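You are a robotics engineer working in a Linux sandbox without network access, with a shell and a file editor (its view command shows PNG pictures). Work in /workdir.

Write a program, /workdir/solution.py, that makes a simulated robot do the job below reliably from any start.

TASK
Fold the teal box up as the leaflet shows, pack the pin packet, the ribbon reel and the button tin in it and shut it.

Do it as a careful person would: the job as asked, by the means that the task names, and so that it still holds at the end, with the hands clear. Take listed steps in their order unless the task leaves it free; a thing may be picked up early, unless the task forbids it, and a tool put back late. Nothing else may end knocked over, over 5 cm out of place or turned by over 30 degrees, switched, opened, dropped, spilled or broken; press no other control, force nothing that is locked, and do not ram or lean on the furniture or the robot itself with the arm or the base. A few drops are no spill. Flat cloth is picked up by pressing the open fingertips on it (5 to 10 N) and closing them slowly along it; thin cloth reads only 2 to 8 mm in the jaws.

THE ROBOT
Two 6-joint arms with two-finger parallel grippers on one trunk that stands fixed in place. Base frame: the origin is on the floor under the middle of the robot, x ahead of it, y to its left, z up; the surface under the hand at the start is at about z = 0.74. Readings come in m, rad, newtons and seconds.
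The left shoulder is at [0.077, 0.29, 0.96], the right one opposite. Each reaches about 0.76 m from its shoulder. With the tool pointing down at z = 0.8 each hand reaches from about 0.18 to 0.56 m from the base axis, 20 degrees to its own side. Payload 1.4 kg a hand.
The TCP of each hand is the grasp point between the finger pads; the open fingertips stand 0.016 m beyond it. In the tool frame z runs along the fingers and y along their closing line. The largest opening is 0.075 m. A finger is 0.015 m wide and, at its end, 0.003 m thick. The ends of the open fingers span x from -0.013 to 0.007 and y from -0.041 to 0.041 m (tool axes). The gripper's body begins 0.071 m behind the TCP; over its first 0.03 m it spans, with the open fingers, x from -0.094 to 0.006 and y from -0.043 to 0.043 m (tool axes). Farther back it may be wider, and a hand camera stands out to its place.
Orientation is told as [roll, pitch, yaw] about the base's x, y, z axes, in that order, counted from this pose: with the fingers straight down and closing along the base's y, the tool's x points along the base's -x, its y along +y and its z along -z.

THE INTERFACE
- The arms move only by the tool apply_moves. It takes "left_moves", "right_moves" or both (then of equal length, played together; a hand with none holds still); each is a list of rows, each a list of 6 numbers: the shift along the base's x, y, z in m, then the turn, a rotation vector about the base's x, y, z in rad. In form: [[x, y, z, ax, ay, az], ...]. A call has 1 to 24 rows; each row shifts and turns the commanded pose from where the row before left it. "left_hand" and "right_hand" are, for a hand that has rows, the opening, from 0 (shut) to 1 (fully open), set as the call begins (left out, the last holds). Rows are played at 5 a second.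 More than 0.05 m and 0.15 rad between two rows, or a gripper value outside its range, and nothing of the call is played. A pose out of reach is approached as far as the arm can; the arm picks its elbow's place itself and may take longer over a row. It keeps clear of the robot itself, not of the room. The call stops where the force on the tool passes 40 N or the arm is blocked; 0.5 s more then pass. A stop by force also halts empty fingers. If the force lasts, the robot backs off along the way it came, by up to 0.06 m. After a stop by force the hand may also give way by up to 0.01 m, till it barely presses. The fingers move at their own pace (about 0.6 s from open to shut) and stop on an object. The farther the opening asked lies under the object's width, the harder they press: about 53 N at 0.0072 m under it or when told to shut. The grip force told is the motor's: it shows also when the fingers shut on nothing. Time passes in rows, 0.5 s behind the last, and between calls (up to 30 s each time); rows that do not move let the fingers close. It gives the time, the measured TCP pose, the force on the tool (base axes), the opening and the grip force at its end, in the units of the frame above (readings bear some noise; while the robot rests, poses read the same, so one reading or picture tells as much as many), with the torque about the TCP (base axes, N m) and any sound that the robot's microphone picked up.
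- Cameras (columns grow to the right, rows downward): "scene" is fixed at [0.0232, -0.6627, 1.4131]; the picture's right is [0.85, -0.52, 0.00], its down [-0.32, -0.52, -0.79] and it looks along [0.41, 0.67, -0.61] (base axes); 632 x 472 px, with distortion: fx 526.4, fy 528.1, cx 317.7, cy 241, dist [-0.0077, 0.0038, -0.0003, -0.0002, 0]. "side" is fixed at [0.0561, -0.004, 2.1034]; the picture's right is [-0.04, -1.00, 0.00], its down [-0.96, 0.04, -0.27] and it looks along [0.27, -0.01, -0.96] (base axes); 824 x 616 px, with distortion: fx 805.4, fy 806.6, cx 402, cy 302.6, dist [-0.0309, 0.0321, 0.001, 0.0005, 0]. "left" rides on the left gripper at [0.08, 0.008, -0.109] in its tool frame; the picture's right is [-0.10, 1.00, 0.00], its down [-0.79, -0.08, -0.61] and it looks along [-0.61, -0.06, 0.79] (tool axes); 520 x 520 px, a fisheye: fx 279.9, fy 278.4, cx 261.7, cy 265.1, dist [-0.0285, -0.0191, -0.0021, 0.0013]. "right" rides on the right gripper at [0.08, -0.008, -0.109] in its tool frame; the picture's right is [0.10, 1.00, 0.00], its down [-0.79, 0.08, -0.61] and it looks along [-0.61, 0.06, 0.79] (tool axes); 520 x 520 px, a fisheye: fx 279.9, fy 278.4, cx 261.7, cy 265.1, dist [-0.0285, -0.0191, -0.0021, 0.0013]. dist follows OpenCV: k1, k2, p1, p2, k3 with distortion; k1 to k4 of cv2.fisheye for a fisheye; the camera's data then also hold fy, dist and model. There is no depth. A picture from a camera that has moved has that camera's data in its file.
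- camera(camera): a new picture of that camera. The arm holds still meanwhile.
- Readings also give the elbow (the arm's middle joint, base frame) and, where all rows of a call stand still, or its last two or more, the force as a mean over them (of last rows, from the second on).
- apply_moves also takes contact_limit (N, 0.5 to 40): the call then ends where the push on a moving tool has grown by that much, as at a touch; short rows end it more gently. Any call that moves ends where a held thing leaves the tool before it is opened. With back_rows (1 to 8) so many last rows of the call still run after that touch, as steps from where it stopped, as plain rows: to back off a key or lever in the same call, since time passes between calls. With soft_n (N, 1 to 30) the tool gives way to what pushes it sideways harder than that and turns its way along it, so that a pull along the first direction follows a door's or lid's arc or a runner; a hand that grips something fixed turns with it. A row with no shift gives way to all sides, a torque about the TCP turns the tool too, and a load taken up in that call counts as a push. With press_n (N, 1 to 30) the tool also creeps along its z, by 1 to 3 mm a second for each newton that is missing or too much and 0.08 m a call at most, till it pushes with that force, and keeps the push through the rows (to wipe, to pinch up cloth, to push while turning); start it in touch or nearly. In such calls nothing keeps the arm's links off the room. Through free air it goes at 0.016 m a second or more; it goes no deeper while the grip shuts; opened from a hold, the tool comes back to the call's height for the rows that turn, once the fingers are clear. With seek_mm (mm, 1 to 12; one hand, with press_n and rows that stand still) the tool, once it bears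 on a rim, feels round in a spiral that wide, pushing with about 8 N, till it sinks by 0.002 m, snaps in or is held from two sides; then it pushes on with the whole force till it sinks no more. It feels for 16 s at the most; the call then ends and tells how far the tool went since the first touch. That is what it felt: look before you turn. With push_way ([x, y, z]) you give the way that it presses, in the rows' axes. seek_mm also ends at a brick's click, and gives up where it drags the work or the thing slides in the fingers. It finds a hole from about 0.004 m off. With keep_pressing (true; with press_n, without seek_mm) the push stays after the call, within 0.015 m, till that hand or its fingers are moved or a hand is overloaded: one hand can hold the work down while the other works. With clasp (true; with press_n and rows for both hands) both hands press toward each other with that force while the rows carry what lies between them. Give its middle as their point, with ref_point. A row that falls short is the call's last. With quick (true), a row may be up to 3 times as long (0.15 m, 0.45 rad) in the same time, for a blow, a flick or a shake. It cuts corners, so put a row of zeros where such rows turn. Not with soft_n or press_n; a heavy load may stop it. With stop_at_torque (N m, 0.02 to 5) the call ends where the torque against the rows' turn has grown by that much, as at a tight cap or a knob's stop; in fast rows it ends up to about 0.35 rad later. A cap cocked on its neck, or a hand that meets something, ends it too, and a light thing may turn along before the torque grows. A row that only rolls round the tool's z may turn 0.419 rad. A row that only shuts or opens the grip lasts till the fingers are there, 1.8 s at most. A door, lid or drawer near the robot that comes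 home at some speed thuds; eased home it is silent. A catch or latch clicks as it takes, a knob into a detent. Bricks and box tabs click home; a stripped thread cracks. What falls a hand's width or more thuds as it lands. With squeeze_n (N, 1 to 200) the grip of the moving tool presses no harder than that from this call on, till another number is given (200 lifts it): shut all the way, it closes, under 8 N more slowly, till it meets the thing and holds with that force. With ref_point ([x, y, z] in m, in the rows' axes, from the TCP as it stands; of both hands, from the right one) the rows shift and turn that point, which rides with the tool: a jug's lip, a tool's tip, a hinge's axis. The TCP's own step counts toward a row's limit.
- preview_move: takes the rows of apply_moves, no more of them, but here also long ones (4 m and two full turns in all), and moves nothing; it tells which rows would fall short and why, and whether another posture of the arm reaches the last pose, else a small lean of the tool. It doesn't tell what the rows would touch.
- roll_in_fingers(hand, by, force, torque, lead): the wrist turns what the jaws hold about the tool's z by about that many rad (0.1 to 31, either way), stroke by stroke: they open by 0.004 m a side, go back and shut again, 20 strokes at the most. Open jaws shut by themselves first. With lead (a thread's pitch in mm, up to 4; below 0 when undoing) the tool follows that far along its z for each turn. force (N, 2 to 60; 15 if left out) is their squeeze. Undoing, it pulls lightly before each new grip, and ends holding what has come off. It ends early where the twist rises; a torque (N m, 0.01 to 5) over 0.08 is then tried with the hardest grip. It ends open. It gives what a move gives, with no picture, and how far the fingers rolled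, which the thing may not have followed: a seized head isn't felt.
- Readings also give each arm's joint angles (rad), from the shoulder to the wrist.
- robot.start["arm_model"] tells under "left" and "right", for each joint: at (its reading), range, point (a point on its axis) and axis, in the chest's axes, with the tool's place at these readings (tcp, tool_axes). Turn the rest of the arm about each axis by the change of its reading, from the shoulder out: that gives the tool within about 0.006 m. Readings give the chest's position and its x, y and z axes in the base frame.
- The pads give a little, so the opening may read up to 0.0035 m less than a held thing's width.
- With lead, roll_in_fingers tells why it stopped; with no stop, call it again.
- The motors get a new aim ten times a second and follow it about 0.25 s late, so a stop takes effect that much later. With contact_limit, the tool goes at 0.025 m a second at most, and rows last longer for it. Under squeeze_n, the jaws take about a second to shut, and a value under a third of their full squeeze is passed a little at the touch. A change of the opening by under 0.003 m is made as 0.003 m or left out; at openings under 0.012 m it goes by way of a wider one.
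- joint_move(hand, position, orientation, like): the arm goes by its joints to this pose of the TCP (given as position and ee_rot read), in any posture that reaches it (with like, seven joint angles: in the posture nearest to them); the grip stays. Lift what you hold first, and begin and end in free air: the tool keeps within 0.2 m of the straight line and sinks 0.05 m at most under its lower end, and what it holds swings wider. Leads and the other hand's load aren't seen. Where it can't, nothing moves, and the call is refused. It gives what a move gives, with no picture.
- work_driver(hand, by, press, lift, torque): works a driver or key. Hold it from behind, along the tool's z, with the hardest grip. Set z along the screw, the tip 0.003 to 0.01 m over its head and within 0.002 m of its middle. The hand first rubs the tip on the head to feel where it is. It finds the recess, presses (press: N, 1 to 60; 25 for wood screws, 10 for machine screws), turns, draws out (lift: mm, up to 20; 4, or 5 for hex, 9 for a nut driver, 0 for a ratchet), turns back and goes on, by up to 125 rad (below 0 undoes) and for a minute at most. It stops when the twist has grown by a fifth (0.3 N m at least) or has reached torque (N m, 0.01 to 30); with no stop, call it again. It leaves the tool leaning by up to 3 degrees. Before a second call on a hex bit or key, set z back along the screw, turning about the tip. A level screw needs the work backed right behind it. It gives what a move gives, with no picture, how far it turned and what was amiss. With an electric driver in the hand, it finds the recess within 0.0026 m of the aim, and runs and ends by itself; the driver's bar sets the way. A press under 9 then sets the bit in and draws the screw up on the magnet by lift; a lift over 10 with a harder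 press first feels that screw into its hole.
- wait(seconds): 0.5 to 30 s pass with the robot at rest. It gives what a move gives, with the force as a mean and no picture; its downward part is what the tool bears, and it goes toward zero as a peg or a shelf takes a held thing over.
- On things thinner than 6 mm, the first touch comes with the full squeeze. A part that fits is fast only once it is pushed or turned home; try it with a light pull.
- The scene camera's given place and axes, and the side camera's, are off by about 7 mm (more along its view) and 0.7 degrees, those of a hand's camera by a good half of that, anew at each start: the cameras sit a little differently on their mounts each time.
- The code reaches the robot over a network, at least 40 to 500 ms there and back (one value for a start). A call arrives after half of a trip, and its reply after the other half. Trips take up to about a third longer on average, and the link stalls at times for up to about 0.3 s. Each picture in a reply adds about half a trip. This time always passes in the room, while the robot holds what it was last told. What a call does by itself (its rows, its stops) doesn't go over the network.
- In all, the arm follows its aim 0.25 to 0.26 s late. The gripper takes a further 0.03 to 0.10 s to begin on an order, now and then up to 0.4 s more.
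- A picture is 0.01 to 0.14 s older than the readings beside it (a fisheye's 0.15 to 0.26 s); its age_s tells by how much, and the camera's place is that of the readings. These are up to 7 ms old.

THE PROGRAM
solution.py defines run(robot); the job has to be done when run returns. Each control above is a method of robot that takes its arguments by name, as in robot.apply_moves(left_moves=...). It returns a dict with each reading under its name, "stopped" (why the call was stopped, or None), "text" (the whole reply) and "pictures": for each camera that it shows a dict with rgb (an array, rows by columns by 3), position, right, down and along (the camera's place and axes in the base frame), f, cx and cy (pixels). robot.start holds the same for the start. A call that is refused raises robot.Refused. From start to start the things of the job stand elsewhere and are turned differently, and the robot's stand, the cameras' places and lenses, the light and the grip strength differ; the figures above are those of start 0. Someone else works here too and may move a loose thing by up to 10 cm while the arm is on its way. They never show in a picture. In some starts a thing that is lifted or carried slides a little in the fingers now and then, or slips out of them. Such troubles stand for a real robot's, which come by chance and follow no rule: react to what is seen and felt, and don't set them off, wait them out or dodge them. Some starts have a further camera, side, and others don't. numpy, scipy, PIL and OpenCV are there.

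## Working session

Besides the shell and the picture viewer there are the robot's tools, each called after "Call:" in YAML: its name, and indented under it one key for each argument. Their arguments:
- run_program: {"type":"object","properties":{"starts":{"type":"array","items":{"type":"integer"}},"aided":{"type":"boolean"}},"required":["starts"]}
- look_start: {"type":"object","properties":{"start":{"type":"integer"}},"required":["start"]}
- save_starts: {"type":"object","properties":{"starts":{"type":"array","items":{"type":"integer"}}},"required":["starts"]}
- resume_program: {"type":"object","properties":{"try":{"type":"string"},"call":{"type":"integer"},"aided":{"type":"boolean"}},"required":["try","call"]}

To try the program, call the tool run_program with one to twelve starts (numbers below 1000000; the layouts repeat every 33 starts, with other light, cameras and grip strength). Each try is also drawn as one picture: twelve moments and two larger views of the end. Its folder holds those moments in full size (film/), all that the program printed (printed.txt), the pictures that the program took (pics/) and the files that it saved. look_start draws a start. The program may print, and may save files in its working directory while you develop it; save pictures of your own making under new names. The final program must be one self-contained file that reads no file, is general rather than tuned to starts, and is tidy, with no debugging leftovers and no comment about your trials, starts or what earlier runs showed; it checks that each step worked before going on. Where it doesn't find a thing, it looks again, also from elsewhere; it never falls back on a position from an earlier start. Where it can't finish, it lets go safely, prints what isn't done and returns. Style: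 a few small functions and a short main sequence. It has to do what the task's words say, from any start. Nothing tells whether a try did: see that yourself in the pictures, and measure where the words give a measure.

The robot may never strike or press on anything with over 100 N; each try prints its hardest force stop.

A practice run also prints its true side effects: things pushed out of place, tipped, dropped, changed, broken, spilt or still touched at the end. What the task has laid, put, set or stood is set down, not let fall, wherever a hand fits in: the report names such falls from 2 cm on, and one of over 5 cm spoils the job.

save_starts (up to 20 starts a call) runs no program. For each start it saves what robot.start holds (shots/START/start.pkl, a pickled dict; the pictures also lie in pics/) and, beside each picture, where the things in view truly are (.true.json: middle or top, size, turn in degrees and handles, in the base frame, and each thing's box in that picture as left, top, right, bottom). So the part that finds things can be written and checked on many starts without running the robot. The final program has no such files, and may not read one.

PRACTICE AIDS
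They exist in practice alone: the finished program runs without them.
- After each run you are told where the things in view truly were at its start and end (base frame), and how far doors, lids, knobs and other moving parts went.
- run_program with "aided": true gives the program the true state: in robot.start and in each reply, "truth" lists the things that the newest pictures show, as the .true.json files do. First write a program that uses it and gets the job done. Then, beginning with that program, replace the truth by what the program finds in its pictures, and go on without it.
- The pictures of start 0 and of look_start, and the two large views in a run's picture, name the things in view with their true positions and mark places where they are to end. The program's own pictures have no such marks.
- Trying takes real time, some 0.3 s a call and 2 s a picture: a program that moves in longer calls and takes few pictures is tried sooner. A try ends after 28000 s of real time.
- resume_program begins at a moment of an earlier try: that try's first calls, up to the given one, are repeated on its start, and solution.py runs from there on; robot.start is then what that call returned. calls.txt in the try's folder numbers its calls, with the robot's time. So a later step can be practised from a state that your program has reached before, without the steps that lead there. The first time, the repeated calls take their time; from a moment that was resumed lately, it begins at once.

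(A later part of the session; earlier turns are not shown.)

```bash
cd /workdir; cat dev/ops.py; cat solution.py; cat dev/dry.py
```

```text
from lib import *
def up(T,d=80): return pose(d*Z)@T
def lean(toward,deg): return unit(np.r_[toward[:2],0])*np.sin(np.radians(deg))+Z*np.cos(np.radians(deg))
def holder(arm,p,deg=35,az=0):
    d=spin(Z,az)@unit((arm.base-p)*[1,1,0]);return hand_at(p,-lean(d,deg),np.cross(Z,d)*-1,at=(2,0,16))
def scoop_stops(E,sg):
    c=(-5,-37.5*sg,16);F=-E[:3,0]
    def sc(x,z,lam,sig=0,gam=0):
        r=spin(Y,lam)@spin(Z,gam*sg)@spin(X,sig*sg)
        return E@hand_at(np.array([x,0,z]),r@-Z,r@-X*sg,at=c)
    P=lambda T,dn,f:pushing(T,dn*Z+f*F,c)
    return sc,[[sc(5.4,5,4.5,0,14),P(sc(5.4,0,4.5,0,14),-2,0)],[P(sc(0,0,4.5,0,14),-2,6),P(sc(-1.6,18,4.5,0,14),.5,5)],
      [P(sc(-1.6,18,4.5,30,14),.5,5),P(sc(-.6,18,4.5,30,-10),.5,5),P(sc(-.6,18,30,28,-5),.5,4),P(sc(-2.6,17,50,15),.5,3),P(sc(-15.6,14,55),.5,1)]]
def edge_frame(box,n,along):
    H=box.hinge(n);w=OUTLINES[n][:,1].max();p=carry(H,[along,w,0]);p[2]=TABLE
    return pose(p,np.c_[H[:3,1],np.cross(Z,H[:3,1]),Z])
def room(arm,stops): return arm.room(stops)
def grip(box,n,phi,along,d,sg,psi=0):
    P=box.bent({n:phi}).panels()[n];a=np.array([np.sin(np.radians(psi)),np.cos(np.radians(psi)),0])
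    return P@hand_at(np.array([along,d,0]),-a,Z*sg)
def scoop(rig,h,box,n,along):
    arm=rig.arms[h];E=edge_frame(box,n,along)
    sg=max((1,-1),key=lambda s:room(arm,sum(scoop_stops(E,s)[1],[])));sc,st=scoop_stops(E,sg);print('sg',sg,room(arm,sum(st,[])))
    rig.swing(h,sc(6,60,4.5,0,14),gap=75);rig.move(h,sc(6,12,4.5,0,14),speed=8,free=True);rig.settle(h);calib(rig,h,box);rig.settle(h,sc(5.4,5,4.5,0,14))
    for s,v in zip(st,(8,5,14)): rig.move(h,*s,speed=v);tell(rig,' scoop',h,E)
    return sg
def walk(E,s,io=8,F=6.,h=18,deg=55):
    "E: frame on the edge, x outward, where the lower finger ends up"
    def tool(at,x,y,z,gam,lam,io):
        r=spin(Y,-io)@spin(Z,gam*s)@spin(X,lam*s)
        return E@hand_at(np.array([x,y*s,z]),r@-Z,r@Y,at=np.array(at)*[1,s,1])
    A=np.array([6,38.8,16.]);B=np.array([6,-37.5,19.-h]);Bt=np.array([0,-37.5,16.]);inw=-E[:3,0]
    def P(at,x,y,z,gam,lam,io,f,up=0.3): return pushing(tool(at,x,y,z,gam,lam,io),f*inw+up*Z,at*[1,s,1])
    lam=np.degrees(np.arcsin((h-3)/77))
    return dict(hover=lambda z:tool(A,7,74,z,8,-3,io),
      down=[P(A,7,74,0,8,-3,io,0,-2)],push=[P(A,0,74,0,8,-3,io,F,-2)],
      lift=[P(A,-1,74,h,8,lam,io,F)],
      over=[P(A,-1,74,h,0,lam,io,F),P(B,-1,0,h,0,lam,io,F),P(B,-1,0,h,-8,lam,io,F)],
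      roll=[P(B,-1,0,h,-8,34,0,F-1)],
      yaw=[P(B,-1,0,h,g,34+g/9,0,F-2) for g in (15,40,65,90)],
      under=[P(Bt,-18,0,10,90,deg,0,1)])
def boot(robot):
    rig=Rig(Spy(robot));RIGS.append(rig)
    for k in HANDS: rig.arms[k].mount=find_mount(View(robot.start['pictures'][k]),k)[0]
    return rig,Box(truth(robot.start)[0][:3])
def hold2(B,p,toward,deg):
    "open fingers, both tips down, leaning toward (box frame)"
    d=unit(toward);return B@hand_at(np.array(p,float),-lean(d,deg),np.cross(d,Z),at=(6,0,16))
def shut(rig,h,gap=0,**o): rig.play({h:[(rig.arms[h].goal(),rig.arms[h].load)]},{h:gap},**o)
def pivot(box,n,beta): return box.panels()[n]@inverse(box.bent({n:beta}).panels()[n])
def back(T,d): return T@pose([0,0,-d])
PARK={'left':pose([250,200,960],DOWN),'right':pose([250,-400,960],DOWN)}
def easiest(arm,options): return max(options,key=lambda st:room(arm,st))
def carry_box(rig,box,goal,n,along=0,phi=88,mid=None):
    h='right';arm=rig.arms[h];pts=[box.place]+([np.array(mid)] if mid else [])+[np.array(goal,float)]
    way=[Box(p,box.angles) for a,b in zip(pts,pts[1:]) for p in np.linspace(a,b,7)]
    st=easiest(arm,[[grip(b,n,phi,along,20,sg) for b in way] for sg in (1,-1)])
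    rig.swing(h,up(st[0],60),gap=40);rig.move(h,st[0],speed=12);shut(rig,h)
    rig.move(h,*[up(T,3) for T in st],st[-1],speed=25,rest=1);shut(rig,h,35);rig.move(h,up(st[-1],70))
def ear_grip(box,n,eps,sg,side=86):
    P=box.bent({PANELS[n][0]:side,n:eps}).panels()[n];s=-np.sign(P[2,0])
    return P@hand_at(np.array([3*s,42,0]),X*s,Z*sg),P[:3,0]
def fold_ear(rig,box,n,top=150,wait=0):
    h='right';arm=rig.arms[h];a=box.angles[n]
    reach=lambda sg:next((e-5 for e in range(int(a),top+5,5) if arm.solve(ear_grip(box,n,e,sg)[0])[1]<0.05),top)
    sg=max((1,-1),key=reach);b=reach(sg);G=lambda e:ear_grip(box,n,e,sg)
    rig.swing(h,up(G(a)[0],60),gap=30);rig.move(h,G(a)[0],speed=12);shut(rig,h);g=arm.gap
    arc=lambda a,b,m:[pushing(G(e)[0],np.zeros(3),torque=m*G(e)[1]) for e in np.linspace(a,b,9)]
    rig.move(h,*arc(a,b,230),speed=25,rest=2);tell(rig,f'{n} to {b} gap {g:.1f}')
    if wait: rig.robot.wait(seconds=wait)
    rig.move(h,*arc(b,b*0.58,20),speed=25);shut(rig,h,25);rig.move(h,up(arm.goal(),60));tell(rig,' free')
    return tbox(rig,box,{n:b*0.55})
def press_on(rig,box,p,deg,F=12,h='left'):
    L=rig.arms[h];w=carry(box.frame(),[p[0],p[1],3]);d=unit((L.base-w)*[1,1,0]);T=hold2(np.eye(4),w,d,deg)
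    rig.swing(h,up(T,70),gap=75);rig.move(h,T,pushing(T,-F*Z,(6,0,16)),speed=12)
def leave(rig,h='left'):
    L=rig.arms[h];rig.move(h,up(back(L.goal(),30),50));rig.swing(h,PARK[h])
def scoop2(rig,box,n,T,mid=0,cal=True,deg=55):
    h='right';arm=rig.arms[h]
    def opt(s): return walk(edge_frame(box,n,mid+37*s),s,deg=deg)
    s=max((1,-1),key=lambda s:room(arm,sum([v for k,v in opt(s).items() if k!='hover'],[])));w=opt(s)
    rig.swing(h,w['hover'](70),gap=75);rig.move(h,w['hover'](12),free=True,speed=12);rig.settle(h)
    if cal: calib(rig,h,box)
    rig.settle(h,w['hover'](5))
    for k,v in ((('down','push'),7),(('lift','over'),6),(('roll','yaw','under'),14)):
        rig.move(h,*sum([w[j] for j in k],[]),speed=v);tell(rig,' '+k[-1])
    rig.move(h,T(s),gap=12,speed=12);shut(rig,h);tell(rig,f'scooped s{s}',h,box.frame())
    return s
def slim_hold(rig,box,p,deg,F=12,h='left',flip=1):
    L=rig.arms[h];w=carry(box.frame(),[p[0],p[1],3]);d=unit((L.base-w)*[1,1,0]);T=hand_at(w,-lean(d,deg),d*flip)
    rig.swing(h,up(T,80),gap=0);rig.move(h,T,pushing(T,-F*Z),speed=12)

def sweeper(B,y,z,lam,gap,sg,f=(0,0)):
    "tip of the inner finger at y,z of the box; lam leans the wrist to the front"
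    r=spin(X,lam);at=np.array([0,(gap/2+1.3)*sg,16.]);T=B@hand_at(np.array([0,y,z]),r@-Z,r@Y*sg,at=at)
    return pushing(T,B[:3,:3]@np.r_[0,f],at)
def polar(c,r,th): return np.array(c)+r*np.array([-np.cos(np.radians(th)),np.sin(np.radians(th))]),np.array([np.sin(np.radians(th)),np.cos(np.radians(th))])
def resync(rig,h,T):
    arm=rig.arms[h];q=arm.solve(T)[0]-arm.error;C=arm.forward(q)
    if not os.environ.get('DRY'): rig.take_in(rig.robot.joint_move(hand=h,position=(C[:3,3]/1000).tolist(),orientation=Rotation.from_matrix(C[:3,:3]@DOWN).as_euler('xyz').tolist()))
    arm.begin_at(q)
def hold_ear(rig,box,e=100,deg=40,F=8,h='left'):
    L=rig.arms[h];n='left back ear'
    def G(e,side):
        P=box.bent({'left side':side,n:e}).panels()[n];p=carry(P,[0,35,0]);p[2]=TABLE+27+35*np.sin(np.radians(90-side))
        d=unit(-P[:3,1]*[1,1,0]);return hand_at(p,-lean(d,deg),np.cross(d,Z))
    T=G(e,box.angles['left side']);A=pose(G(box.angles[n],box.angles['left side'])[:3,3],T[:3,:3])
    rig.swing(h,up(A,50),gap=75);rig.settle(h);calib(rig,h,box);rig.move(h,up(A,40),A,gap=45,speed=12);shut(rig,h)
    rig.move(h,pushing(G(e,91),-F*Z),speed=8,rest=2)
def roller(B,p,lam,f,x=45,gap=65,roll=28,yaw=-10,s=-1):
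    "lower finger's corner at p=(y,z); camera outward; lam leans outward"
    R=spin(X,lam)@spin(Z,yaw*s)@spin(Y,-roll*s)@np.c_[-Y,-X,-Z]
    F=np.r_[0,f];at=np.array([6. if f[0]<0 else -5.,s*(gap/2+1.35),16])
    return pushing(B@pose(np.r_[x,p]-R@at,R),B[:3,:3]@F,at)
def roll_path(B,a):
    c0=(-76.6,1.35);c1=(-76.6,44.5)
    def S(c,r,th,lam,F): p,nv=polar(c,r,th);return roller(B,p-1.35*nv,lam,F*nv if np.isscalar(F) else F)
    return [[S(c0,78,a-22,40,0)]+[S(c0,78,t,40-(t-a)/4,2.5) for t in np.linspace(a,90,4)],
        [S(c1,37,112,25,(6.5,-2)),S(c1,37,125,15,(6,-3))],[S(c1,37,137,8,(5,-4)),S(c1,36,150,0,(3,-5))],[S(c1,36,165,0,(1,-6)),roller(B,(-44,48),0,(0,-7))],
        [roller(B,(-47,36),-4,(-3,-7))],[roller(B,(-52,28),-4,(-7,-6))],[roller(B,(-68.5,24),-4,(-12,-2))],[roller(B,(-68.5,14),-4,(-12,-8))],[roller(B,(-68.5,10),-4,(-12,-14))]]
def clamp_pose(E,sg,d,g,alpha,z=2.7,dn=0,lift=0,psi=0):
    "E on the edge; the pin's tip d inside the edge; alpha rolls the outer finger up"
    R=spin(X,psi)@spin(Y,-alpha)@np.c_[np.cross(X*sg,-Z),X*sg,-Z];at=np.array([0,-sg*(g/2+1.35),16])
    T=E@pose(np.array([-d,0,z])-R@at,R)
    return pushing(T,-dn*Z,at,torque=-E[:3,1]*lift*g)
def clamp_lift(rig,h,box,n,along=0,top=35,sq=12,dn=12,hook=None):
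    arm=rig.arms[h];E=edge_frame(box,n,along);w=OUTLINES[n][:,1].max()
    sg=max((1,-1),key=lambda s:room(arm,[clamp_pose(E,s,71,75,a) for a in (0,top)]+[clamp_pose(E,s,71,75,0,60)]))
    C=lambda *a,**k:clamp_pose(E,sg,*a,**k)
    rig.swing(h,C(71,75,-3,60)[0],gap=75);rig.move(h,C(71,75,-3,15),free=True,speed=12);rig.settle(h);calib(rig,h,box);rig.settle(h,C(71,75,-3,8)[0])
    rig.move(h,C(71,75,-3),C(71,75,-3,dn=dn),speed=8,rest=1);tell(rig,' down',h,E)
    rig.move(h,C(71,70,-3,dn=dn),gap=0,squeeze_n=sq,rest=4);tell(rig,' shut',h,E);print('   grip',rig.reply.get(h+'_grasp_force'))
    g=70
    for a in (6,14,24,top):
        rig.move(h,C(71,g,a,dn=dn,lift=5.5),speed=10,rest=1);g=max(arm.gap,50);tell(rig,f' roll{a}',h,E)
    rig.move(h,C(71,g,top*.55,dn=3),speed=20);rig.move(h,C(71,g,top*.55,5),gap=75,squeeze_n=200);rig.move(h,C(71,75,10,60));tell(rig,' free',h,E)
def clamp(H,sg,d,g,alpha,z=0,dn=0,outer=0,psi=0):
    "H: hinge frame; the pin's pad d inside the crease, z over the card; outer: N that the outer tip presses down"
    R=spin(Y,psi)@spin(X,alpha)@np.c_[np.cross(Y*sg,-Z),Y*sg,-Z];at=np.array([0,-sg*(g/2+1.35),16])
    T=H@pose(np.array([0,-d-1.35,z+1.35])-R@at,R)
    return pushing(T,-dn*Z,at,torque=-H[:3,0]*outer*g*np.cos(np.radians(alpha)))
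def stuck(w,d,s,phi):
    "roll and gap of a hand whose outer pad sticks to the panel's edge s above its tip"
    c,n=np.cos(np.radians(phi)),np.sin(np.radians(phi))
    def at(r): return np.array([d+r*c+1.35*n,r*n-1.35*c-1.35])
    K=at(w);a=np.degrees(np.arctan2(K[1],K[0])-np.arcsin(min(1,s/np.linalg.norm(K))))
    if phi<90+a: return a,np.sqrt(K@K-s*s)
    Q=at(w-s);return np.degrees(np.arctan2(Q[1],Q[0])),np.linalg.norm(Q)
def level(rig,h,H,sg,C):
    arm=rig.arms[h]
    for _ in range(3):
        rig.move(h,C(75,-2,dn=17,outer=8.5),speed=14,rest=1)
        m=inverse(H)@arm.where();c=carry(m,TIP);off=-2.06-np.degrees(np.arcsin(m[2,1]*sg))
        if not os.environ.get('DRY'): arm.error=arm.solve(H@pose(-c[2]*Z)@about(c,spin(X,off))@m)[0]-arm.joints
        print(f'   level dz {-c[2]:.1f} roll {off:.1f} f {arm.force[2]:.0f}')
        if abs(off)<1.5 and abs(c[2])<3: break
def fold2(rig,h,box,n,along=0,top=33,sq=14,dn=18,end=175,hold=0,sp=22,strokes=5):
    arm=rig.arms[h];w=OUTLINES[n][:,1].max()
    H=box.hinge(n)@pose(along*X)
    sg=max((1,-1),key=lambda s:room(arm,[clamp(H,s,75-w,75,a) for a in (0,top)]+[clamp(H,s,71-w,75,0,60)]))
    margin=8
    for k in range(strokes):
        phi=box.angles[n];H=box.hinge(n)@pose(along*X);edge=w*np.cos(np.radians(phi));d=75-margin-edge;s=max(0,w*np.sin(np.radians(phi))-1)
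        C=lambda *a,**k:clamp(H,sg,d,*a,**k);say=lambda t:tell(rig,t,h,H)
        if k==0: rig.swing(h,C(75,-2,60)[0],gap=75);rig.move(h,C(75,-2,30),free=True,speed=12);rig.settle(h);calib(rig,h,box)
        rig.settle(h,C(75,-2,8)[0],within=2);rig.move(h,C(75,-2),speed=10)
        level(rig,h,H,sg,C)
        rig.move(h,C(75-margin,-2,dn=dn,outer=2.5),gap=0,squeeze_n=7,rest=4);g0=arm.gap
        if not os.environ.get('DRY'): H=H@pose((g0-75+margin)*Y*0);dd=g0-edge
        else: dd=d
        way=[(p,)+stuck(w,dd,s,p) for p in np.arange(phi+10,125,12)];way=[x for x in way if x[1]<top and x[0]<100+x[1]]
        rig.move(h,*[C(g,a,dn=dn,outer=-6*np.cos(np.radians(p))) for p,a,g in way],C(way[-1][2]-2,top,dn=dn),speed=sp,gap=0,squeeze_n=sq);say(f' stroke{k} {g0:.0f} {phi:.0f}>{way[-1][0]:.0f}')
        g=arm.gap;through=way[-1][0]>100 and g<45
        if through:
            r=dd*np.sin(np.radians(top))+1
            way=[stuck(r,dd,0,p) for p in np.linspace(90+top,end,4)[1:]]
            rig.move(h,*[C(g,a,dn=dn+4,outer=13) for a,g in way],speed=12,rest=2);say(' press');g=arm.gap
            if hold: rig.robot.wait(seconds=hold)
        rig.move(h,C(g,top,dn=10),speed=25)
        rig.move(h,C(75,top*.7,dn=8),C(75,0,dn=5),C(75,0,60 if through else 10),gap=75,squeeze_n=200,speed=25);look(rig,h);say(' free')
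        box=tbox(rig,box,{n:(phi+19)});margin=4
        if through: break
    return box
def wall_grip(box,n,along,sg,depth=22):
    if n=='front': return box.frame()@hand_at(np.array([along,-73.2,depth]),-Z,Y*sg)
    return grip(box,n,88,along,depth,sg)
def carry_to(rig,box,goal,walls=('front','left side','right side'),middle=110):
    h='right';arm=rig.arms[h];goal=np.array(goal,float)
    off=lambda yaw:np.r_[(spin(Z,yaw)@Y*middle)[:2],0]
    for _ in range(4):
        if np.abs(box.place-goal).max()<12: break
        way=[Box(p-off(p[2]),box.angles) for p in np.linspace(box.place+off(box.place[2]),goal+off(goal[2]),21)]
        def stops(n,al,sg):
            out=[]
            for b in way:
                T=wall_grip(b,n,al,sg)
                if min(arm.solve(T)[1],arm.solve(up(T,60))[1])<0.08 or np.linalg.norm((T[:3,3]-arm.base)[:2])<230: break
                out.append(T)
            return out
        n,al,sg=max(((n,al,sg) for n in walls for al in (0,-25,25) for sg in (1,-1)),key=lambda o:len(stops(*o)));st=stops(n,al,sg);print('carry',n,al,sg,len(st))
        rig.swing(h,up(st[0],60),gap=45);rig.move(h,st[0],speed=12);shut(rig,h)
        rig.move(h,*[up(T,3) for T in st],st[-1],speed=25,rest=1);shut(rig,h,45);rig.move(h,up(st[-1],60));tell(rig,'carried')
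        box=tbox(rig,box,place=way[len(st)-1].place)
        k=round((way[len(st)-1].place[2]-box.place[2])/360);box.place[2]+=360*k
    return box
def rim_hold(B,x,y=-64,z=33,deg=44,F=(0,0,0)):
    return pushing(hold2(B,[x,y,z],-Y,deg),B[:3,:3]@F,(6,0,16))
def wing_grip(box,n,b,sg,lam,r=90):
    P=box.bent({'back':b,'lid':0,n:90}).panels();p=carry(P[n],[0,14,0])+P['lid'][:3,1]*(r-71.5);B=box.frame()[:3,:3]
    return hand_at(p,B@spin(X,lam)@-Z,B@X*sg)
def lid_push(box,b,l,r,lam,sg,F=0,drag=0,x=0):
    P=box.bent({'back':b,'lid':l}).panels()['lid'];B=box.frame()[:3,:3]@spin(X,-lam)
    return pushing(hand_at(carry(P,[x,r,-2.7]),B@-Z,B@Y*sg),F*P[:3,2]+drag*P[:3,1])
import sys;sys.path.insert(0,'/workdir/dev')
from ops import *
def run(robot):
    rig,k=again(robot,45,'C')
    box=k['box'];h='right';arm=rig.arms[h];L=rig.arms['left']
    box=fold2(rig,h,box,'left wing',along=10,hold=10,strokes=4);mark(rig,'lw',box=box)
    box=fold2(rig,h,box,'right wing',along=-10,hold=0,strokes=4);mark(rig,'rw',box=box)
    box=fold2(rig,h,box,'flap',hold=10,strokes=4);mark(rig,'wings',box=box)
"dry run of solution.py with a robot that just follows: python3 dev/dry.py [start]"
import sys,os,runpy;sys.path.insert(0,'/workdir/dev')
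os.environ['DRY']='1'
from lib import *
import lib
class Fake:
    Refused=RuntimeError
    def __init__(s,n):
        s.start=start(n);s.start['truth']=json.load(open(glob.glob(f'/workdir/shots/{n}/**/*side.true.json',recursive=True)[0]));s.t=0;s.rig=None
    def reply(s):
        out={'t':s.t,'stopped':None,'text':'','truth':[]}
        for h,a in lib.RIGS[-1].arms.items():
            T=a.forward(a.aim);out[h+'_position']=T[:3,3]/1000;out[h+'_ee_rot']=Rotation.from_matrix(T[:3,:3]@DOWN).as_euler('xyz')
            out[h+'_finger_gap']=0.0027;out[h+'_wrist_force']=out[h+'_torque']=np.zeros(3)
        return out
    def apply_moves(s,**k):
        s.t+=0.2*len(k.get('left_moves') or k['right_moves'])+1;return s.reply()
    def wait(s,seconds): s.t+=seconds;return s.reply()
row=Arm.row;low=[9,999,999]
def spyrow(a,T,load):
    q=a.solve(T)[0];r=a.room([T]);o=[b for b in lib.RIGS[-1].arms.values() if b is not a][0];B=a.balls(q)
    new=[r,clearance(B,o.balls(o.aim)),(B[:10,2]-B[:10,3]).min()-TABLE];low[:]=np.minimum(low,new)
    if r<-0.02: print('   JOINTS',a.name,(100*q).round(),r)
    return row(a,T,load)
Arm.row=spyrow
def dtell(rig,tag,*a): print(f'{tag}: t{rig.reply["t"]:.0f} room {low[0]:.2f} arms {low[1]:.0f} table {low[2]:.0f}');low[:]=[9,999,999]
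lib.tell=dtell;lib.calib=lambda rig,h,box,hinges={}:box;lib.mark=lambda *a,**k:None;lib.look=lambda *a,**k:None
os.chdir('/tmp');runpy.run_path('/workdir/solution.py')['run'](Fake(int(sys.argv[1]) if len(sys.argv)>1 else 26))
```

View /workdir/start0/pics/000_side.png

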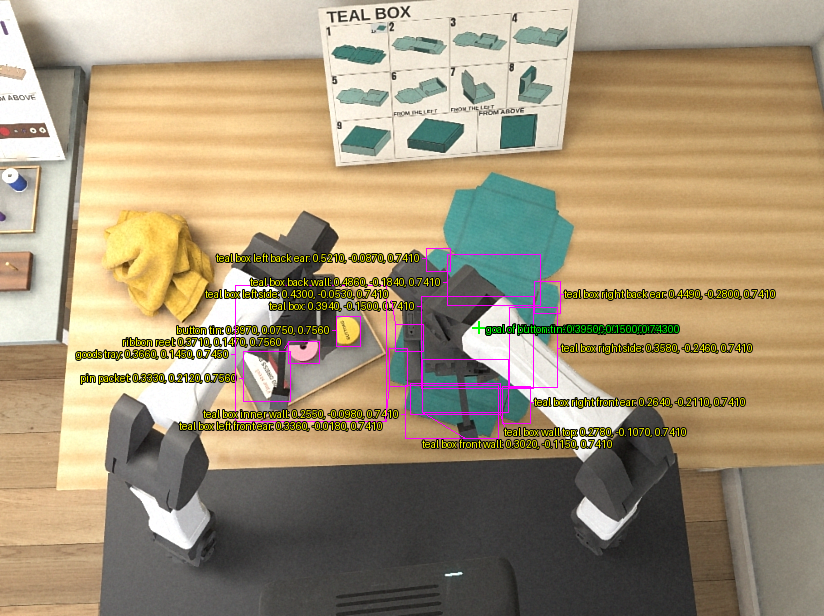

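```bash
cd /workdir; ls runs/047_start26 runs/047_start26/film; cat runs/040_start26/solution.py; cat runs/033_start26/solution.py; cat runs/028_start26/solution.py; cat runs/045_start26/solution.py; cat runs/029_start26/solution.py
```

```text
runs/047_start26:
calls.txt
film
film.png
lw.pkl
pics
printed.txt
rw.pkl
solution.py
wings.pkl

runs/047_start26/film:
00_438s.png
01_464s.png
02_464s.png
03_488s.png
04_524s.png
05_553s.png
06_553s.png
07_582s.png
08_614s.png
09_647s.png
10_647s.png
11_675s.png
import sys;sys.path.insert(0,'/workdir/dev')
from ops import *
def run(robot):
    rig,k=again(robot,38,'rolled')
    box=k['box'];h='right';arm=rig.arms[h];L=rig.arms['left'];B=box.frame();print(box.place,fmt(box.angles))
    rig.move(h,up(pose(-60*B[:3,1])@arm.goal(),20))
    rig.move('left',L.goal());shut(rig,'left',50);rig.move('left',up(L.goal(),70));press_on(rig,box,(-15,215),46);tell(rig,'held','left',B)
    box=tbox(rig,box);B=box.frame();mark(rig,'held',box=box)
    def Rr(*a): return roller(B,*a,x=-20,s=1)
    w=[[Rr((-92,78),15,(.1,0)),Rr((-80,66),15,(1,-1)),Rr((-60,60),5,(2,-4)),Rr((-44,50),0,(0,-4))],[Rr((-47,38),-4,(-2,-4)),Rr((-52,30),-4,(-5,-3))],
       [Rr((-68.5,26),-4,(-10,0))],[Rr((-68.5,19),-4,(-10,-3))],[Rr((-68.5,13),-4,(-10,-8))],[Rr((-68.5,10),-4,(-10,-14))]]
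    rig.swing(h,up(w[0][0][0],30),gap=65)
    for i,st in enumerate(w):
        rig.move(h,*st,speed=10,rest=1);B2=tbox(rig,box).frame();tell(rig,f'sweep{i}',h,B2);print('   P',carry(inverse(B2)@arm.where(),[0,33.8,16]),'Q',carry(inverse(B2)@arm.where(),[0,-33.8,16]))
        if i in(1,2): mark(rig,f'sw{i}',box=box)
    look(rig,h);mark(rig,'down',box=box)
    rig.move(h,Rr((-55,24),-4,(-.1,0)),Rr((-30,30),-4,(-.1,0)),Rr((-30,70),-4,(-.1,0)));tell(rig,'free',h,B);look(rig,h);mark(rig,'rolled',box=tbox(rig,box))
import sys;sys.path.insert(0,'/workdir/dev')
from ops import *
def run(robot):
    rig,k=again(robot,29,'held')
    box=k['box'];h='right';arm=rig.arms[h];L=rig.arms['left'];B=box.frame()
    def G(f,r,i,Fa,Fn,M,s):
        b=box.bent({'front':f,'rim':r});P=b.panels()['front']
        return pushing(grip(b,'inner',i,37*s,23,s),-Fa*P[:3,1]+Fn*P[:3,2],torque=M*P[:3,0])
    s=scoop2(rig,box,'inner',lambda s:G(27,3,3,0,0,0,s)[0],deg=50)
    def seg(*w):
        w=np.array(w,float);return [G(*p,s) for a,b in zip(w,w[1:]) for p in np.linspace(a,b,5)[1:]]
    rig.move(h,*seg((27,3,3,2,1,0),(40,0,0,5,3,0)),speed=15,rest=1);tell(rig,'f40',h,B)
    rig.move(h,*seg((40,0,0,5,3,0),(90,0,0,4,3,0)),speed=22,rest=1);tell(rig,'front',h,B);mark(rig,'up',box=box,s=s)
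    w=[(90,0,0,4,3,0),(91,6,4,3,4,100),(92,13,9,2,4.5,170),(91,25,7,2,4,150),(90,40,6,2,2,120),(89,52,6,2,1,120)]
    for a,b in zip(w,w[1:]):
        rig.move(h,*seg(a,b),speed=15,rest=1);tell(rig,f'{b}',h,B)
    mark(rig,'bent',box=box,s=s);rig.robot.wait(seconds=8)
    rig.move(h,*seg(w[-1],(55,33,0,0,0,0)),speed=22,rest=1);shut(rig,h,30);rig.move(h,back(arm.goal(),50));tell(rig,'free',h,B)
    look(rig,h);box=tbox(rig,box,{'front':50});mark(rig,'front',box=box)
import sys;sys.path.insert(0,'/workdir/dev')
from ops import *
def run(robot):
    rig,k=again(robot,25,'pinch')
    box=k['box'];h='right';arm=rig.arms[h];L=rig.arms['left'];B=box.frame();n='right side';ax=-B[:3,1]
    G=lambda b,phi,f=0:pushing(pivot(box,'left side',b)@grip(box,n,phi,37,22,1),-f*B[:3,:3]@spin(Y,-b)@X)
    def seg(*w):
        w=np.array(w,float);return [G(*p) for a,b in zip(w,w[1:]) for p in np.linspace(a,b,5)[1:]]
    rig.move('left',pushing(hold2(B,[-94,0,3],-X,38),-15*Z+5*B[:3,0],(6,0,16)));rig.move('left',pushing(hold2(B,[-94,0,3],-X,38),-15*Z,(6,0,16)));tell(rig,'L','left',B)
    rig.move(h,*seg((3,33,0),(30,20,3),(80,12,5)),speed=22,rest=1);tell(rig,'top',h,B)
    rig.move(h,*seg((80,12,5),(42,20,1)),speed=22,rest=1)
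    leave(rig)
    rig.move(h,*seg((42,20,1),(0,50,0)),speed=22,rest=1);tell(rig,'flat',h,B)
    arc=lambda a,b,m:[pushing(G(0,p)[0],-4*Z,torque=m*ax) for p in np.linspace(a,b,7)]
    rig.move(h,*arc(50,138,300),speed=22,rest=1);tell(rig,'over',h,B)
    rig.robot.wait(seconds=30)
    rig.move(h,*arc(136,84,30),speed=22,rest=1)
    shut(rig,h,30);rig.move(h,back(arm.goal(),70));tell(rig,'free');box=tbox(rig,box,{'right side':80,'left side':38});mark(rig,'right',box=box)
    n='left side';B=box.frame();ax=B[:3,1];sg=-1
    P=lambda phi,d=25:grip(box,n,phi,-40,d,sg)
    a=box.angles[n];a0=next(p for p in range(int(a),95,2) if arm.solve(P(p))[1]>0.1 and arm.solve(up(P(p),50))[1]>0.05);print('a0',a0)
    T=pose(carry(P(a,24),TIP)-carry(P(a0),TIP))@P(a0)
    rig.swing(h,up(T,50),gap=50);rig.move(h,T,speed=12);shut(rig,h);tell(rig,'shut',h,B)
    arc=lambda a,b,m:[pushing(P(p),-4*Z,torque=m*ax) for p in np.linspace(a,b,7)]
    rig.move(h,*arc(a0,138,300),speed=22,rest=1);tell(rig,'over',h,B)
    rig.robot.wait(seconds=30)
    rig.move(h,*arc(136,84,30),speed=22,rest=1);shut(rig,h,30);rig.move(h,back(arm.goal(),70));tell(rig,'free');box=tbox(rig,box,{n:82});mark(rig,'sides',box=box)
    goal=(372,-350,-16)
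    carry_box(rig,box,goal,'right side',-30);tell(rig,'carried');box=tbox(rig,box,place=goal)
    press_on(rig,box,(-10,278),46);tell(rig,'held');box=tbox(rig,box);mark(rig,'held',box=box)
    for n,w in (('right front ear',0),('left front ear',15),('right back ear',0),('left back ear',0)): box=fold_ear(rig,box,n,wait=w)
    mark(rig,'ears',box=box)
import sys;sys.path.insert(0,'/workdir/dev')
from ops import *
def run(robot):
    rig,k=again(robot,40,'rolled')
    box=k['box'];h='right';arm=rig.arms[h];L=rig.arms['left']
    box=box.bent({n:90 for n in HINGES if 'side' in n or 'ear' in n or n in('front','rim','inner')})
    leave(rig)
    box=carry_to(rig,box,(410,-160,-190));mark(rig,'C',box=box)
    box=fold2(rig,h,box,'left wing',along=10,hold=10);mark(rig,'lw',box=box)
    box=fold2(rig,h,box,'right wing',along=-10,hold=0)
    box=fold2(rig,h,box,'flap',hold=10);look(rig,h);mark(rig,'wings',box=box)
import sys;sys.path.insert(0,'/workdir/dev')
from ops import *
def run(robot):
    rig,k=again(robot,28,'ears')
    box=k['box'];h='right';arm=rig.arms[h];L=rig.arms['left']
    leave(rig);goal=(385,-330,-35)
    carry_box(rig,box,goal,'right side',0);box=tbox(rig,box,place=goal);B=box.frame()
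    press_on(rig,box,(-10,270),44);tell(rig,'held');mark(rig,'held',box=box)
    s=scoop2(rig,box,'inner');ax=-B[:3,0]
    def G(f,t,F=4,m=200): return pushing(grip(box.bent({'front':f,'rim':t/2}),'inner',t/2,37*s,23,s),-F*Z,torque=m*ax)
    def seg(*w):
        w=np.array(w,float);return [G(*p) for a,b in zip(w,w[1:]) for p in np.linspace(a,b,5)[1:]]
    mark(rig,'pinch',box=box,s=s)
    rig.move(h,*seg((5,30),(0,118)),speed=22,rest=1);tell(rig,'hook',h,B)
    rig.move(h,*seg((0,118),(45,70),(90,35)),speed=22,rest=1);tell(rig,'front',h,B)
    rig.move(h,*seg((90,35,4,200),(48,48,1,0)),speed=22,rest=1);shut(rig,h,30);rig.move(h,back(arm.goal(),60));tell(rig,'free',h,B)
    box=tbox(rig,box,{'front':45,'rim':25,'inner':25});mark(rig,'hook',box=box)
    look(rig,'scene')
```

```bash
cd /workdir; cut -c1-230 runs/047_start26/printed.txt | grep -av '^\[' | sed 's/F9[0-9] Rim[0-9]* In[0-9]*//' | head -90; grep -a 'free\|sweep5' runs/040_start26/printed.txt | cut -c1-200
```

```text
calib right 99 [-11.7  -5.   17.4 -27.7 -13.2   5.7] [-5.8  2.8 -6.3]
   level dz 4.5 roll 0.4 f 18
   level dz 0.8 roll 1.3 f 19
 stroke0 68 1>59: t484 [ 405. -159.  171.  742.    0.] Rim79 In99 LS89 LB80 LW11 RS89 RB80 | tip [ -2.6 -15.3  14.2] f [-0.7  0.9 11.5] gap 49.7
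 free: t488 [ 409. -160.  171.  742.    0.] Rim79 In99 LS89 LB80 LW11 RS89 RB80 | tip [-1.6 14.5 13.8] f [-0.2 -0.4 -0.7] gap 74.7
   level dz -1.2 roll 0.3 f 23
 stroke1 69 11>81: t498 [ 406. -158.  170.  742.    0.] Rim79 In99 LS89 LB80 LW30 RS89 RB80 | tip [ -2.4 -20.7  14.6] f [-0.1  2.4  6.5] gap 42.0
 free: t501 [ 408. -159.  170.  742.    0.] Rim79 In99 LS89 LB80 LW30 RS89 RB80 | tip [-1.   7.7 13.3] f [-1.5 -1.3 -0.1] gap 75.0
   level dz -0.2 roll 0.4 f 23
 stroke2 70 30>124: t511 [ 405. -156.  169.  742.    0.] Rim79 In100 LS89 LB79 LW88 RS89 RB80 | tip [ -2.7 -26.8  14.5] f [0.  4.5 7.6] gap 41.0
 press: t514 [ 395. -150.  165.  742.    0.] Rim79 In100 LS89 LB79 LW34 RS89 RB80 | tip [ -1.  -21.5   4.1] f [-1.6  0.5 22. ] gap 28.8
 free: t529 [ 383. -151.  167.  742.    0.] Rim79 In100 LS89 LB79 LW42 RS89 RB80 | tip [-0.9  3.9 69.1] f [ 0.  -0.1  0.1] gap 75.0
mark lw: call 211
calib right 127 [-10.8 -57.1  70.5 -84.4 -17.   17.4] [3.7 1.6 2.3]
   level dz -0.5 roll -0.6 f 27
 stroke0 54 0>46: t549 [ 381. -149.  167.  742.    0.] Rim79 In100 LS89 LB79 LW42 RS89 RB80 | tip [  3.  -20.2   8.4] f [ 1.3  0.2 16. ] gap 21.1
 free: t552 [ 379. -150.  167.  741.    0.] Rim79 In100 LS89 LB79 LW42 RS89 RB80 | tip [ 0.1  3.1 15.6] f [-0.9 -0.2 -0.8] gap 74.7
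   level dz -0.6 roll -0.4 f 22
 stroke1 54 0>46: t562 [ 377. -148.  167.  742.    0.] Rim79 In100 LS89 LB79 LW42 RS89 RB80 | tip [  3.2 -23.9   7.6] f [-0.3  0.5 14.7] gap 24.2
 free: t566 [ 375. -148.  166.  741.    0.] Rim79 In100 LS89 LB79 LW42 RS89 RB80 | tip [ 1.   0.8 15.1] f [-1.2  0.6 -0.8] gap 74.8
   level dz 0.4 roll -0.1 f 23
 stroke2 58 0>58: t577 [ 372. -146.  165.  742.    0.] Rim79 In100 LS89 LB79 LW42 RS89 RB80 | tip [  4.4 -31.6   1.9] f [-0.6  1.  11.2] gap 0.0
 free: t580 [ 372. -146.  165.  741.    0.] Rim79 In100 LS89 LB79 LW42 RS89 RB80 | tip [ 1.9  0.  15.2] f [ 0.2 -0.  -0.5] gap 74.7
   level dz -0.2 roll -0.4 f 22
 stroke3 48 0>46: t591 [ 367. -143.  164.  742.    0.] Rim79 In100 LS89 LB79 LW42 RS89 RB80 | tip [  4.8 -28.2   1. ] f [ 0.5  1.9 11.4] gap 0.0
 free: t594 [ 367. -143.  164.  742.    0.] Rim79 In100 LS89 LB79 LW42 RS89 RB80 | tip [ 1.7  1.7 14.2] f [-0.7  0.  -1.1] gap 74.8
mark rw: call 254
calib right 115 [ -22.9  -81.3  100.6 -108.7  -16.1   12.4] [-4.4 -2.6  2.9]
   level dz -2.6 roll -0.9 f 21
 stroke0 62 1>59: t614 [ 367. -145.  164.  742.    0.] Rim79 In100 Fl6 LS89 LB79 LW42 RS89 RB80 | tip [-1.7 -7.5 13.8] f [ 0.6  1.9 16.4] gap 40.3
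 free: t617 [ 367. -145.  164.  741.    0.] In100 Fl6 LS89 LB79 LW42 RS89 RF90 RB80 | tip [-0.   7.4 10. ] f [ 0.9 -0.8 -0.8] gap 75.0
   level dz -0.0 roll 0.1 f 21
 stroke1 71 6>64: t626 [ 367. -148.  164.  742.    0.] Rim79 In100 Fl13 LS89 LB79 LW42 RS89 RB80 | tip [-0.7 -9.9 16.4] f [ 0.3  2.2 15.1] gap 50.3
 free: t630 [ 367. -149.  164.  741.    0.] Rim79 In100 Fl13 LS89 LB79 LW42 RS89 RB80 | tip [-5.7  4.1 13.1] f [-0.   0.4 -0.8] gap 74.8
   level dz -0.4 roll 0.3 f 20
 stroke2 69 13>83: t640 [ 369. -138.  164.  742.    0.] Rim79 In100 Fl64 LS89 LB79 LW42 RS89 RB80 | tip [-3.1 -8.5 15.2] f [-1.7  4.6 11.7] gap 42.3
 free: t643 [ 373. -120.  165.  741.    0.] F89 Rim79 Fl37 LS89 LB79 LW42 RS89 RB80 | tip [-3.9  3.8 11.4] f [-0.3  0.3  0. ] gap 74.7
   level dz 0.5 roll -0.2 f 18
 stroke3 62 37>119: t656 [ 372. -121.  165.  742.    0.] Rim79 In100 Fl141 LS89 LB79 LW42 RS89 RB80 | tip [ -0.9 -26.6  10.3] f [ 1.6  2.5 14.4] gap 26.9
 press: t659 [ 372. -121.  165.  742.    0.] Rim79 In100 Fl172 LS89 LB79 LW42 RS89 RB80 | tip [  0.4 -31.4   5.4] f [ 0.3 -0.1 21.7] gap 0.0
 free: t674 [ 373. -119.  164.  741.    0.] Rim79 In100 Fl104 LS89 LB79 LW42 RS89 RB80 | tip [-6.3 -6.5 63.3] f [ 0.2 -0.5 -1.1] gap 74.7
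mark wings: call 296
sweep5: t434 [ 359. -345.  -46.  742.    0.] F90 Rim81 In100 LS89 LF90 RS89 RF90 | tip [ -7.2 -69.4  30.7] f [-6.9 11.  22.3] gap 65.2
free: t438 [ 359. -345.  -46.  742.    0.] F89 Rim80 In99 LS89 LF90 RS89 RF90 | tip [ 14.6 -30.7  87.5] f [-0.6 -0.2 -0.3] gap 64.9
```

```bash
cd /workdir; for r in 029 033 037 038 039 040; do echo "== $r $(grep -a -o "again(robot,[0-9]*,'[a-z0-9]*')" runs/${r}_*/solution.py)"; grep -av '^\[\|^   P\|^mark\|^calib' runs/${r}_*/printed.txt | sed 's/ 74[0-9]\. *[0-9]*\.\]/]/; s/L[BF][0-9]* //g; s/R[BF][0-9]* //g' | cut -c1-150; done; cat runs/038_*/solution.py
```

```text
== 029 again(robot,28,'ears')
held: t299 [ 387. -323.  -33. ] RS82 RB80
 push: t321 [ 387. -323.  -34. ] RF77
 over: t325 [ 389. -323.  -33. ] F3 Rim2 In2 B3 RF77
 under: t332 [ 388. -322.  -33. ] F2 B2 LS83 RF77
scooped s1: t335 [ 387. -324.  -33. ] F8 Rim13 In14 LS83 | tip [ -35.5 -144.2   27.5] f [-1.   0.6  1.2] gap 2.2
hook: t339 [ 386. -323.  -34. ] Rim8 In109 LS83 RS82 | tip [ -33.8 -114.1   29.1] f [ 0.4 -0.7  5. ] gap 2.2
front: t342 [ 386. -323.  -34. ] F58 Rim5 In65 LS83 RS79 | tip [-33.3 -82.5  73. ] f [ 2.7 -4.   1.1] gap 2.2
free: t347 [ 386. -324.  -34. ] F28 In56 LS83 | tip [-34.6 -98.6 122.2] f [-0.9 -0.3  0.4] gap 30.2
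== 033 again(robot,29,'held')
 push: t321 [ 387. -323.  -34. ] RF77
 over: t325 [ 389. -323.  -33. ] F3 Rim2 B3 RF77
 under: t332 [ 389. -323.  -33. ] F2 Rim2 B3 LS83 RF77
scooped s1: t335 [ 389. -323.  -33. ] F7 Rim10 In10 B3 LS83 | tip [ -32.5 -138.1   38.8] f [-1.4  2.   1.1] gap 2.2
f40: t337 [ 388. -323.  -33. ] F15 Rim10 In9 B5 LS83 | tip [ -33.  -131.8   49.9] f [ 0.8 -7.1  0.3] gap 2.1
front: t340 [ 388. -322.  -34. ] F91 In-2 LS83 RS78 | tip [-31.3 -73.1  73.3] f [ 0.8 -3.6  3.8] gap 2.2
(91, 6, 4, 3, 4, 100): t341 [ 387. -322.  -34. ] F92 Rim5 In2 LS82 RS78 | tip [-31.1 -67.6  73.4] f [ 0.7 -4.9  2. ] gap 2.2
(92, 13, 9, 2, 4.5, 170): t343 [ 386. -322.  -34. ] F93 Rim11 In8 LS82 RS78 | tip [-31.7 -61.6  73.3] f [ 0.9 -4.4  2.2] gap 2.2
(91, 25, 7, 2, 4, 150): t345 [ 386. -322.  -34. ] F94 Rim15 In12 LS80 | tip [-31.3 -58.   72.4] f [ 1.8 -3.7  2.9] gap 2.2
(90, 40, 6, 2, 2, 120): t347 [ 386. -322.  -34. ] F94 Rim26 In13 LS80 | tip [-31.1 -54.3  71.6] f [ 2.  -2.4  4.4] gap 2.2
(89, 52, 6, 2, 1, 120): t349 [ 386. -322.  -34. ] F92 Rim39 In13 LS80 | tip [-29.6 -50.5  68.6] f [ 2.3 -0.6  4.1] gap 2.2
free: t364 [ 386. -325.  -34. ] F53 Rim21 LS80 | tip [ -31.1 -103.2  117.8] f [ 0.   1.2 -0.7] gap 30.2
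== 037 again(robot,35,'rolled')
Traceback (most recent call last):
  File "solution.py", line 6, in run
    rig.move('left',pushing(up(L.goal(),-3),-16*Z),speed=8,rest=1);tell(rig,'held','left',B)
    ~~~~~~~~^^^^^^^^^^^^^^^^^^^^^^^^^^^^^^^^^^^^^^^^^^^^^^^^^^^^^^
  File "lib", line 237, in move
  File "lib", line 231, in play
lib.Trouble: a move was stopped: stopped in row 5 (left hand): the arm was blocked; the commanded pose is now the measured one
== 038 again(robot,35,'rolled')
held: t390 [ 392. -313.  -31. ] F52 Rim38 In57 LS88 | tip [-47.8  62.1  21.7] f [-0.3  1.5 14.4] gap 2.1
sweep0: t397 [ 392. -313.  -31. ] F85 Rim54 In78 LS88 RS86 | tip [ 15.9 -57.2  60.1] f [-1.4 -1.   3.6] gap 64.7
sweep1: t399 [ 392. -313.  -31. ] F87 Rim56 In91 LS88 RS87 | tip [ 10.8 -48.5  39.5] f [-1.5  1.   1.3] gap 64.8
sweep2: t400 [ 380. -317.  -37. ] F88 Rim59 In100 LS88 RS87 | tip [ 13.  -70.5  35. ] f [-0.3  3.1  0.8] gap 64.8
sweep3: t402 [ 361. -327.  -48. ] F89 Rim59 In101 LS87 RS87 | tip [   2.5 -104.4   48.9] f [0.3 5.5 1.5] gap 64.7
sweep4: t403 [ 360. -328.  -48. ] F89 Rim60 In101 LS87 RS87 | tip [   2.  -105.3   47.6] f [-0.4  7.  12.3] gap 64.2
sweep5: t405 [ 360. -328.  -48. ] F89 Rim60 In103 LS87 RS87 | tip [   2.3 -105.2   45.3] f [-0.5  8.7 19.9] gap 63.7
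free: t408 [ 361. -328.  -48. ] F52 Rim38 In59 LS87 RS82 | tip [ 25.6 -25.1  74.1] f [ 0.  -1.  -0.4] gap 64.9
== 039 again(robot,38,'rolled')
Traceback (most recent call last):
  File "solution.py", line 7, in run
    rig.move('left',L.goal());shut(rig,'left',50);rig.move('left',up(L.goal(),70));press_on(rig,box,(-15,215),46);tell(rig,'held','left',B)
                                                                                   ~~~~~~~~^^^^^^^^^^^^^^^^^^^^^^
  File "/workdir/dev/ops.py", line 75, in press_on
    rig.swing(h,up(T,70),gap=75);rig.move(h,T,pushing(T,-F*Z,(6,0,16)),speed=12)
                                 ~~~~~~~~^^^^^^^^^^^^^^^^^^^^^^^^^^^^^^^^^^^^^^^
  File "lib", line 237, in move
  File "lib", line 231, in play
lib.Trouble: a move was stopped: stopped in row 10 (left hand): the arm was blocked (hand on something outside); the commanded pose is now the measure
== 040 again(robot,38,'rolled')
held: t420 [ 361. -328.  -48. ] F52 Rim38 In59 RS82 | tip [-17.8 217.3   0.7] f [-2.4 -1.2 11.7] gap 75.0
sweep0: t427 [ 361. -328.  -48. ] F75 Rim47 In75 LS88 RS88 | tip [  0.8 -61.3  60.8] f [-1.6 -1.   5.5] gap 64.8
sweep1: t429 [ 361. -328.  -48. ] F80 Rim38 In95 LS89 RS89 | tip [  0.1 -62.   55.6] f [-8.6  9.2 22.3] gap 64.7
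sweep2: t430 [ 361. -341.  -46. ] F82 Rim37 In98 LS90 RS90 | tip [ -2.4 -65.1  56. ] f [-6.8  9.9 17.7] gap 64.7
sweep3: t431 [ 359. -344.  -46. ] F90 Rim67 In113 LS89 RS89 | tip [ -6.7 -70.3  33.9] f [-1.7  8.3  7.2] gap 65.1
sweep4: t433 [ 359. -345.  -46. ] F90 Rim80 In100 LS89 RS89 | tip [ -7.5 -69.7  32. ] f [-5.   8.8 16.2] gap 65.1
sweep5: t434 [ 359. -345.  -46. ] F90 Rim81 In100 LS89 RS89 | tip [ -7.2 -69.4  30.7] f [-6.9 11.  22.3] gap 65.2
free: t438 [ 359. -345.  -46. ] F89 Rim80 In99 LS89 RS89 | tip [ 14.6 -30.7  87.5] f [-0.6 -0.2 -0.3] gap 64.9
import sys;sys.path.insert(0,'/workdir/dev')
from ops import *
def run(robot):
    rig,k=again(robot,35,'rolled')
    box=k['box'];h='right';arm=rig.arms[h];L=rig.arms['left'];B=box.frame();print(box.place,fmt(box.angles))
    rig.move('left',pushing(up(L.goal(),-1),-12*Z),speed=8,rest=1);tell(rig,'held','left',B)
    w=[[roller(B,(-92,78),15,(.1,0)),roller(B,(-80,66),15,(1,-1)),roller(B,(-60,60),5,(2,-4)),roller(B,(-44,48),0,(0,-6))]]+roll_path(B,45)[4:]
    rig.swing(h,up(w[0][0][0],30),gap=65)
    for i,st in enumerate(w):
        rig.move(h,*st,speed=10,rest=1);tell(rig,f'sweep{i}',h,B);print('   P',carry(inverse(B)@arm.where(),[0,-33.8,16]),'want',carry(inverse(B)@arm.goal(),[0,-33.8,16])[1:],'Q',carry(inverse(B)@arm.where(),[0,33.8,16]))
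        if i in(0,3): mark(rig,f'sw{i}',box=box)
    look(rig,h);mark(rig,'down',box=box)
    rig.move(h,roller(B,(-55,24),-4,(-.1,0)),roller(B,(-30,30),-4,(-.1,0)),roller(B,(-30,70),-4,(-.1,0)));tell(rig,'free',h,B);look(rig,h);mark(rig,'rolled',box=tbox(rig,box))
```

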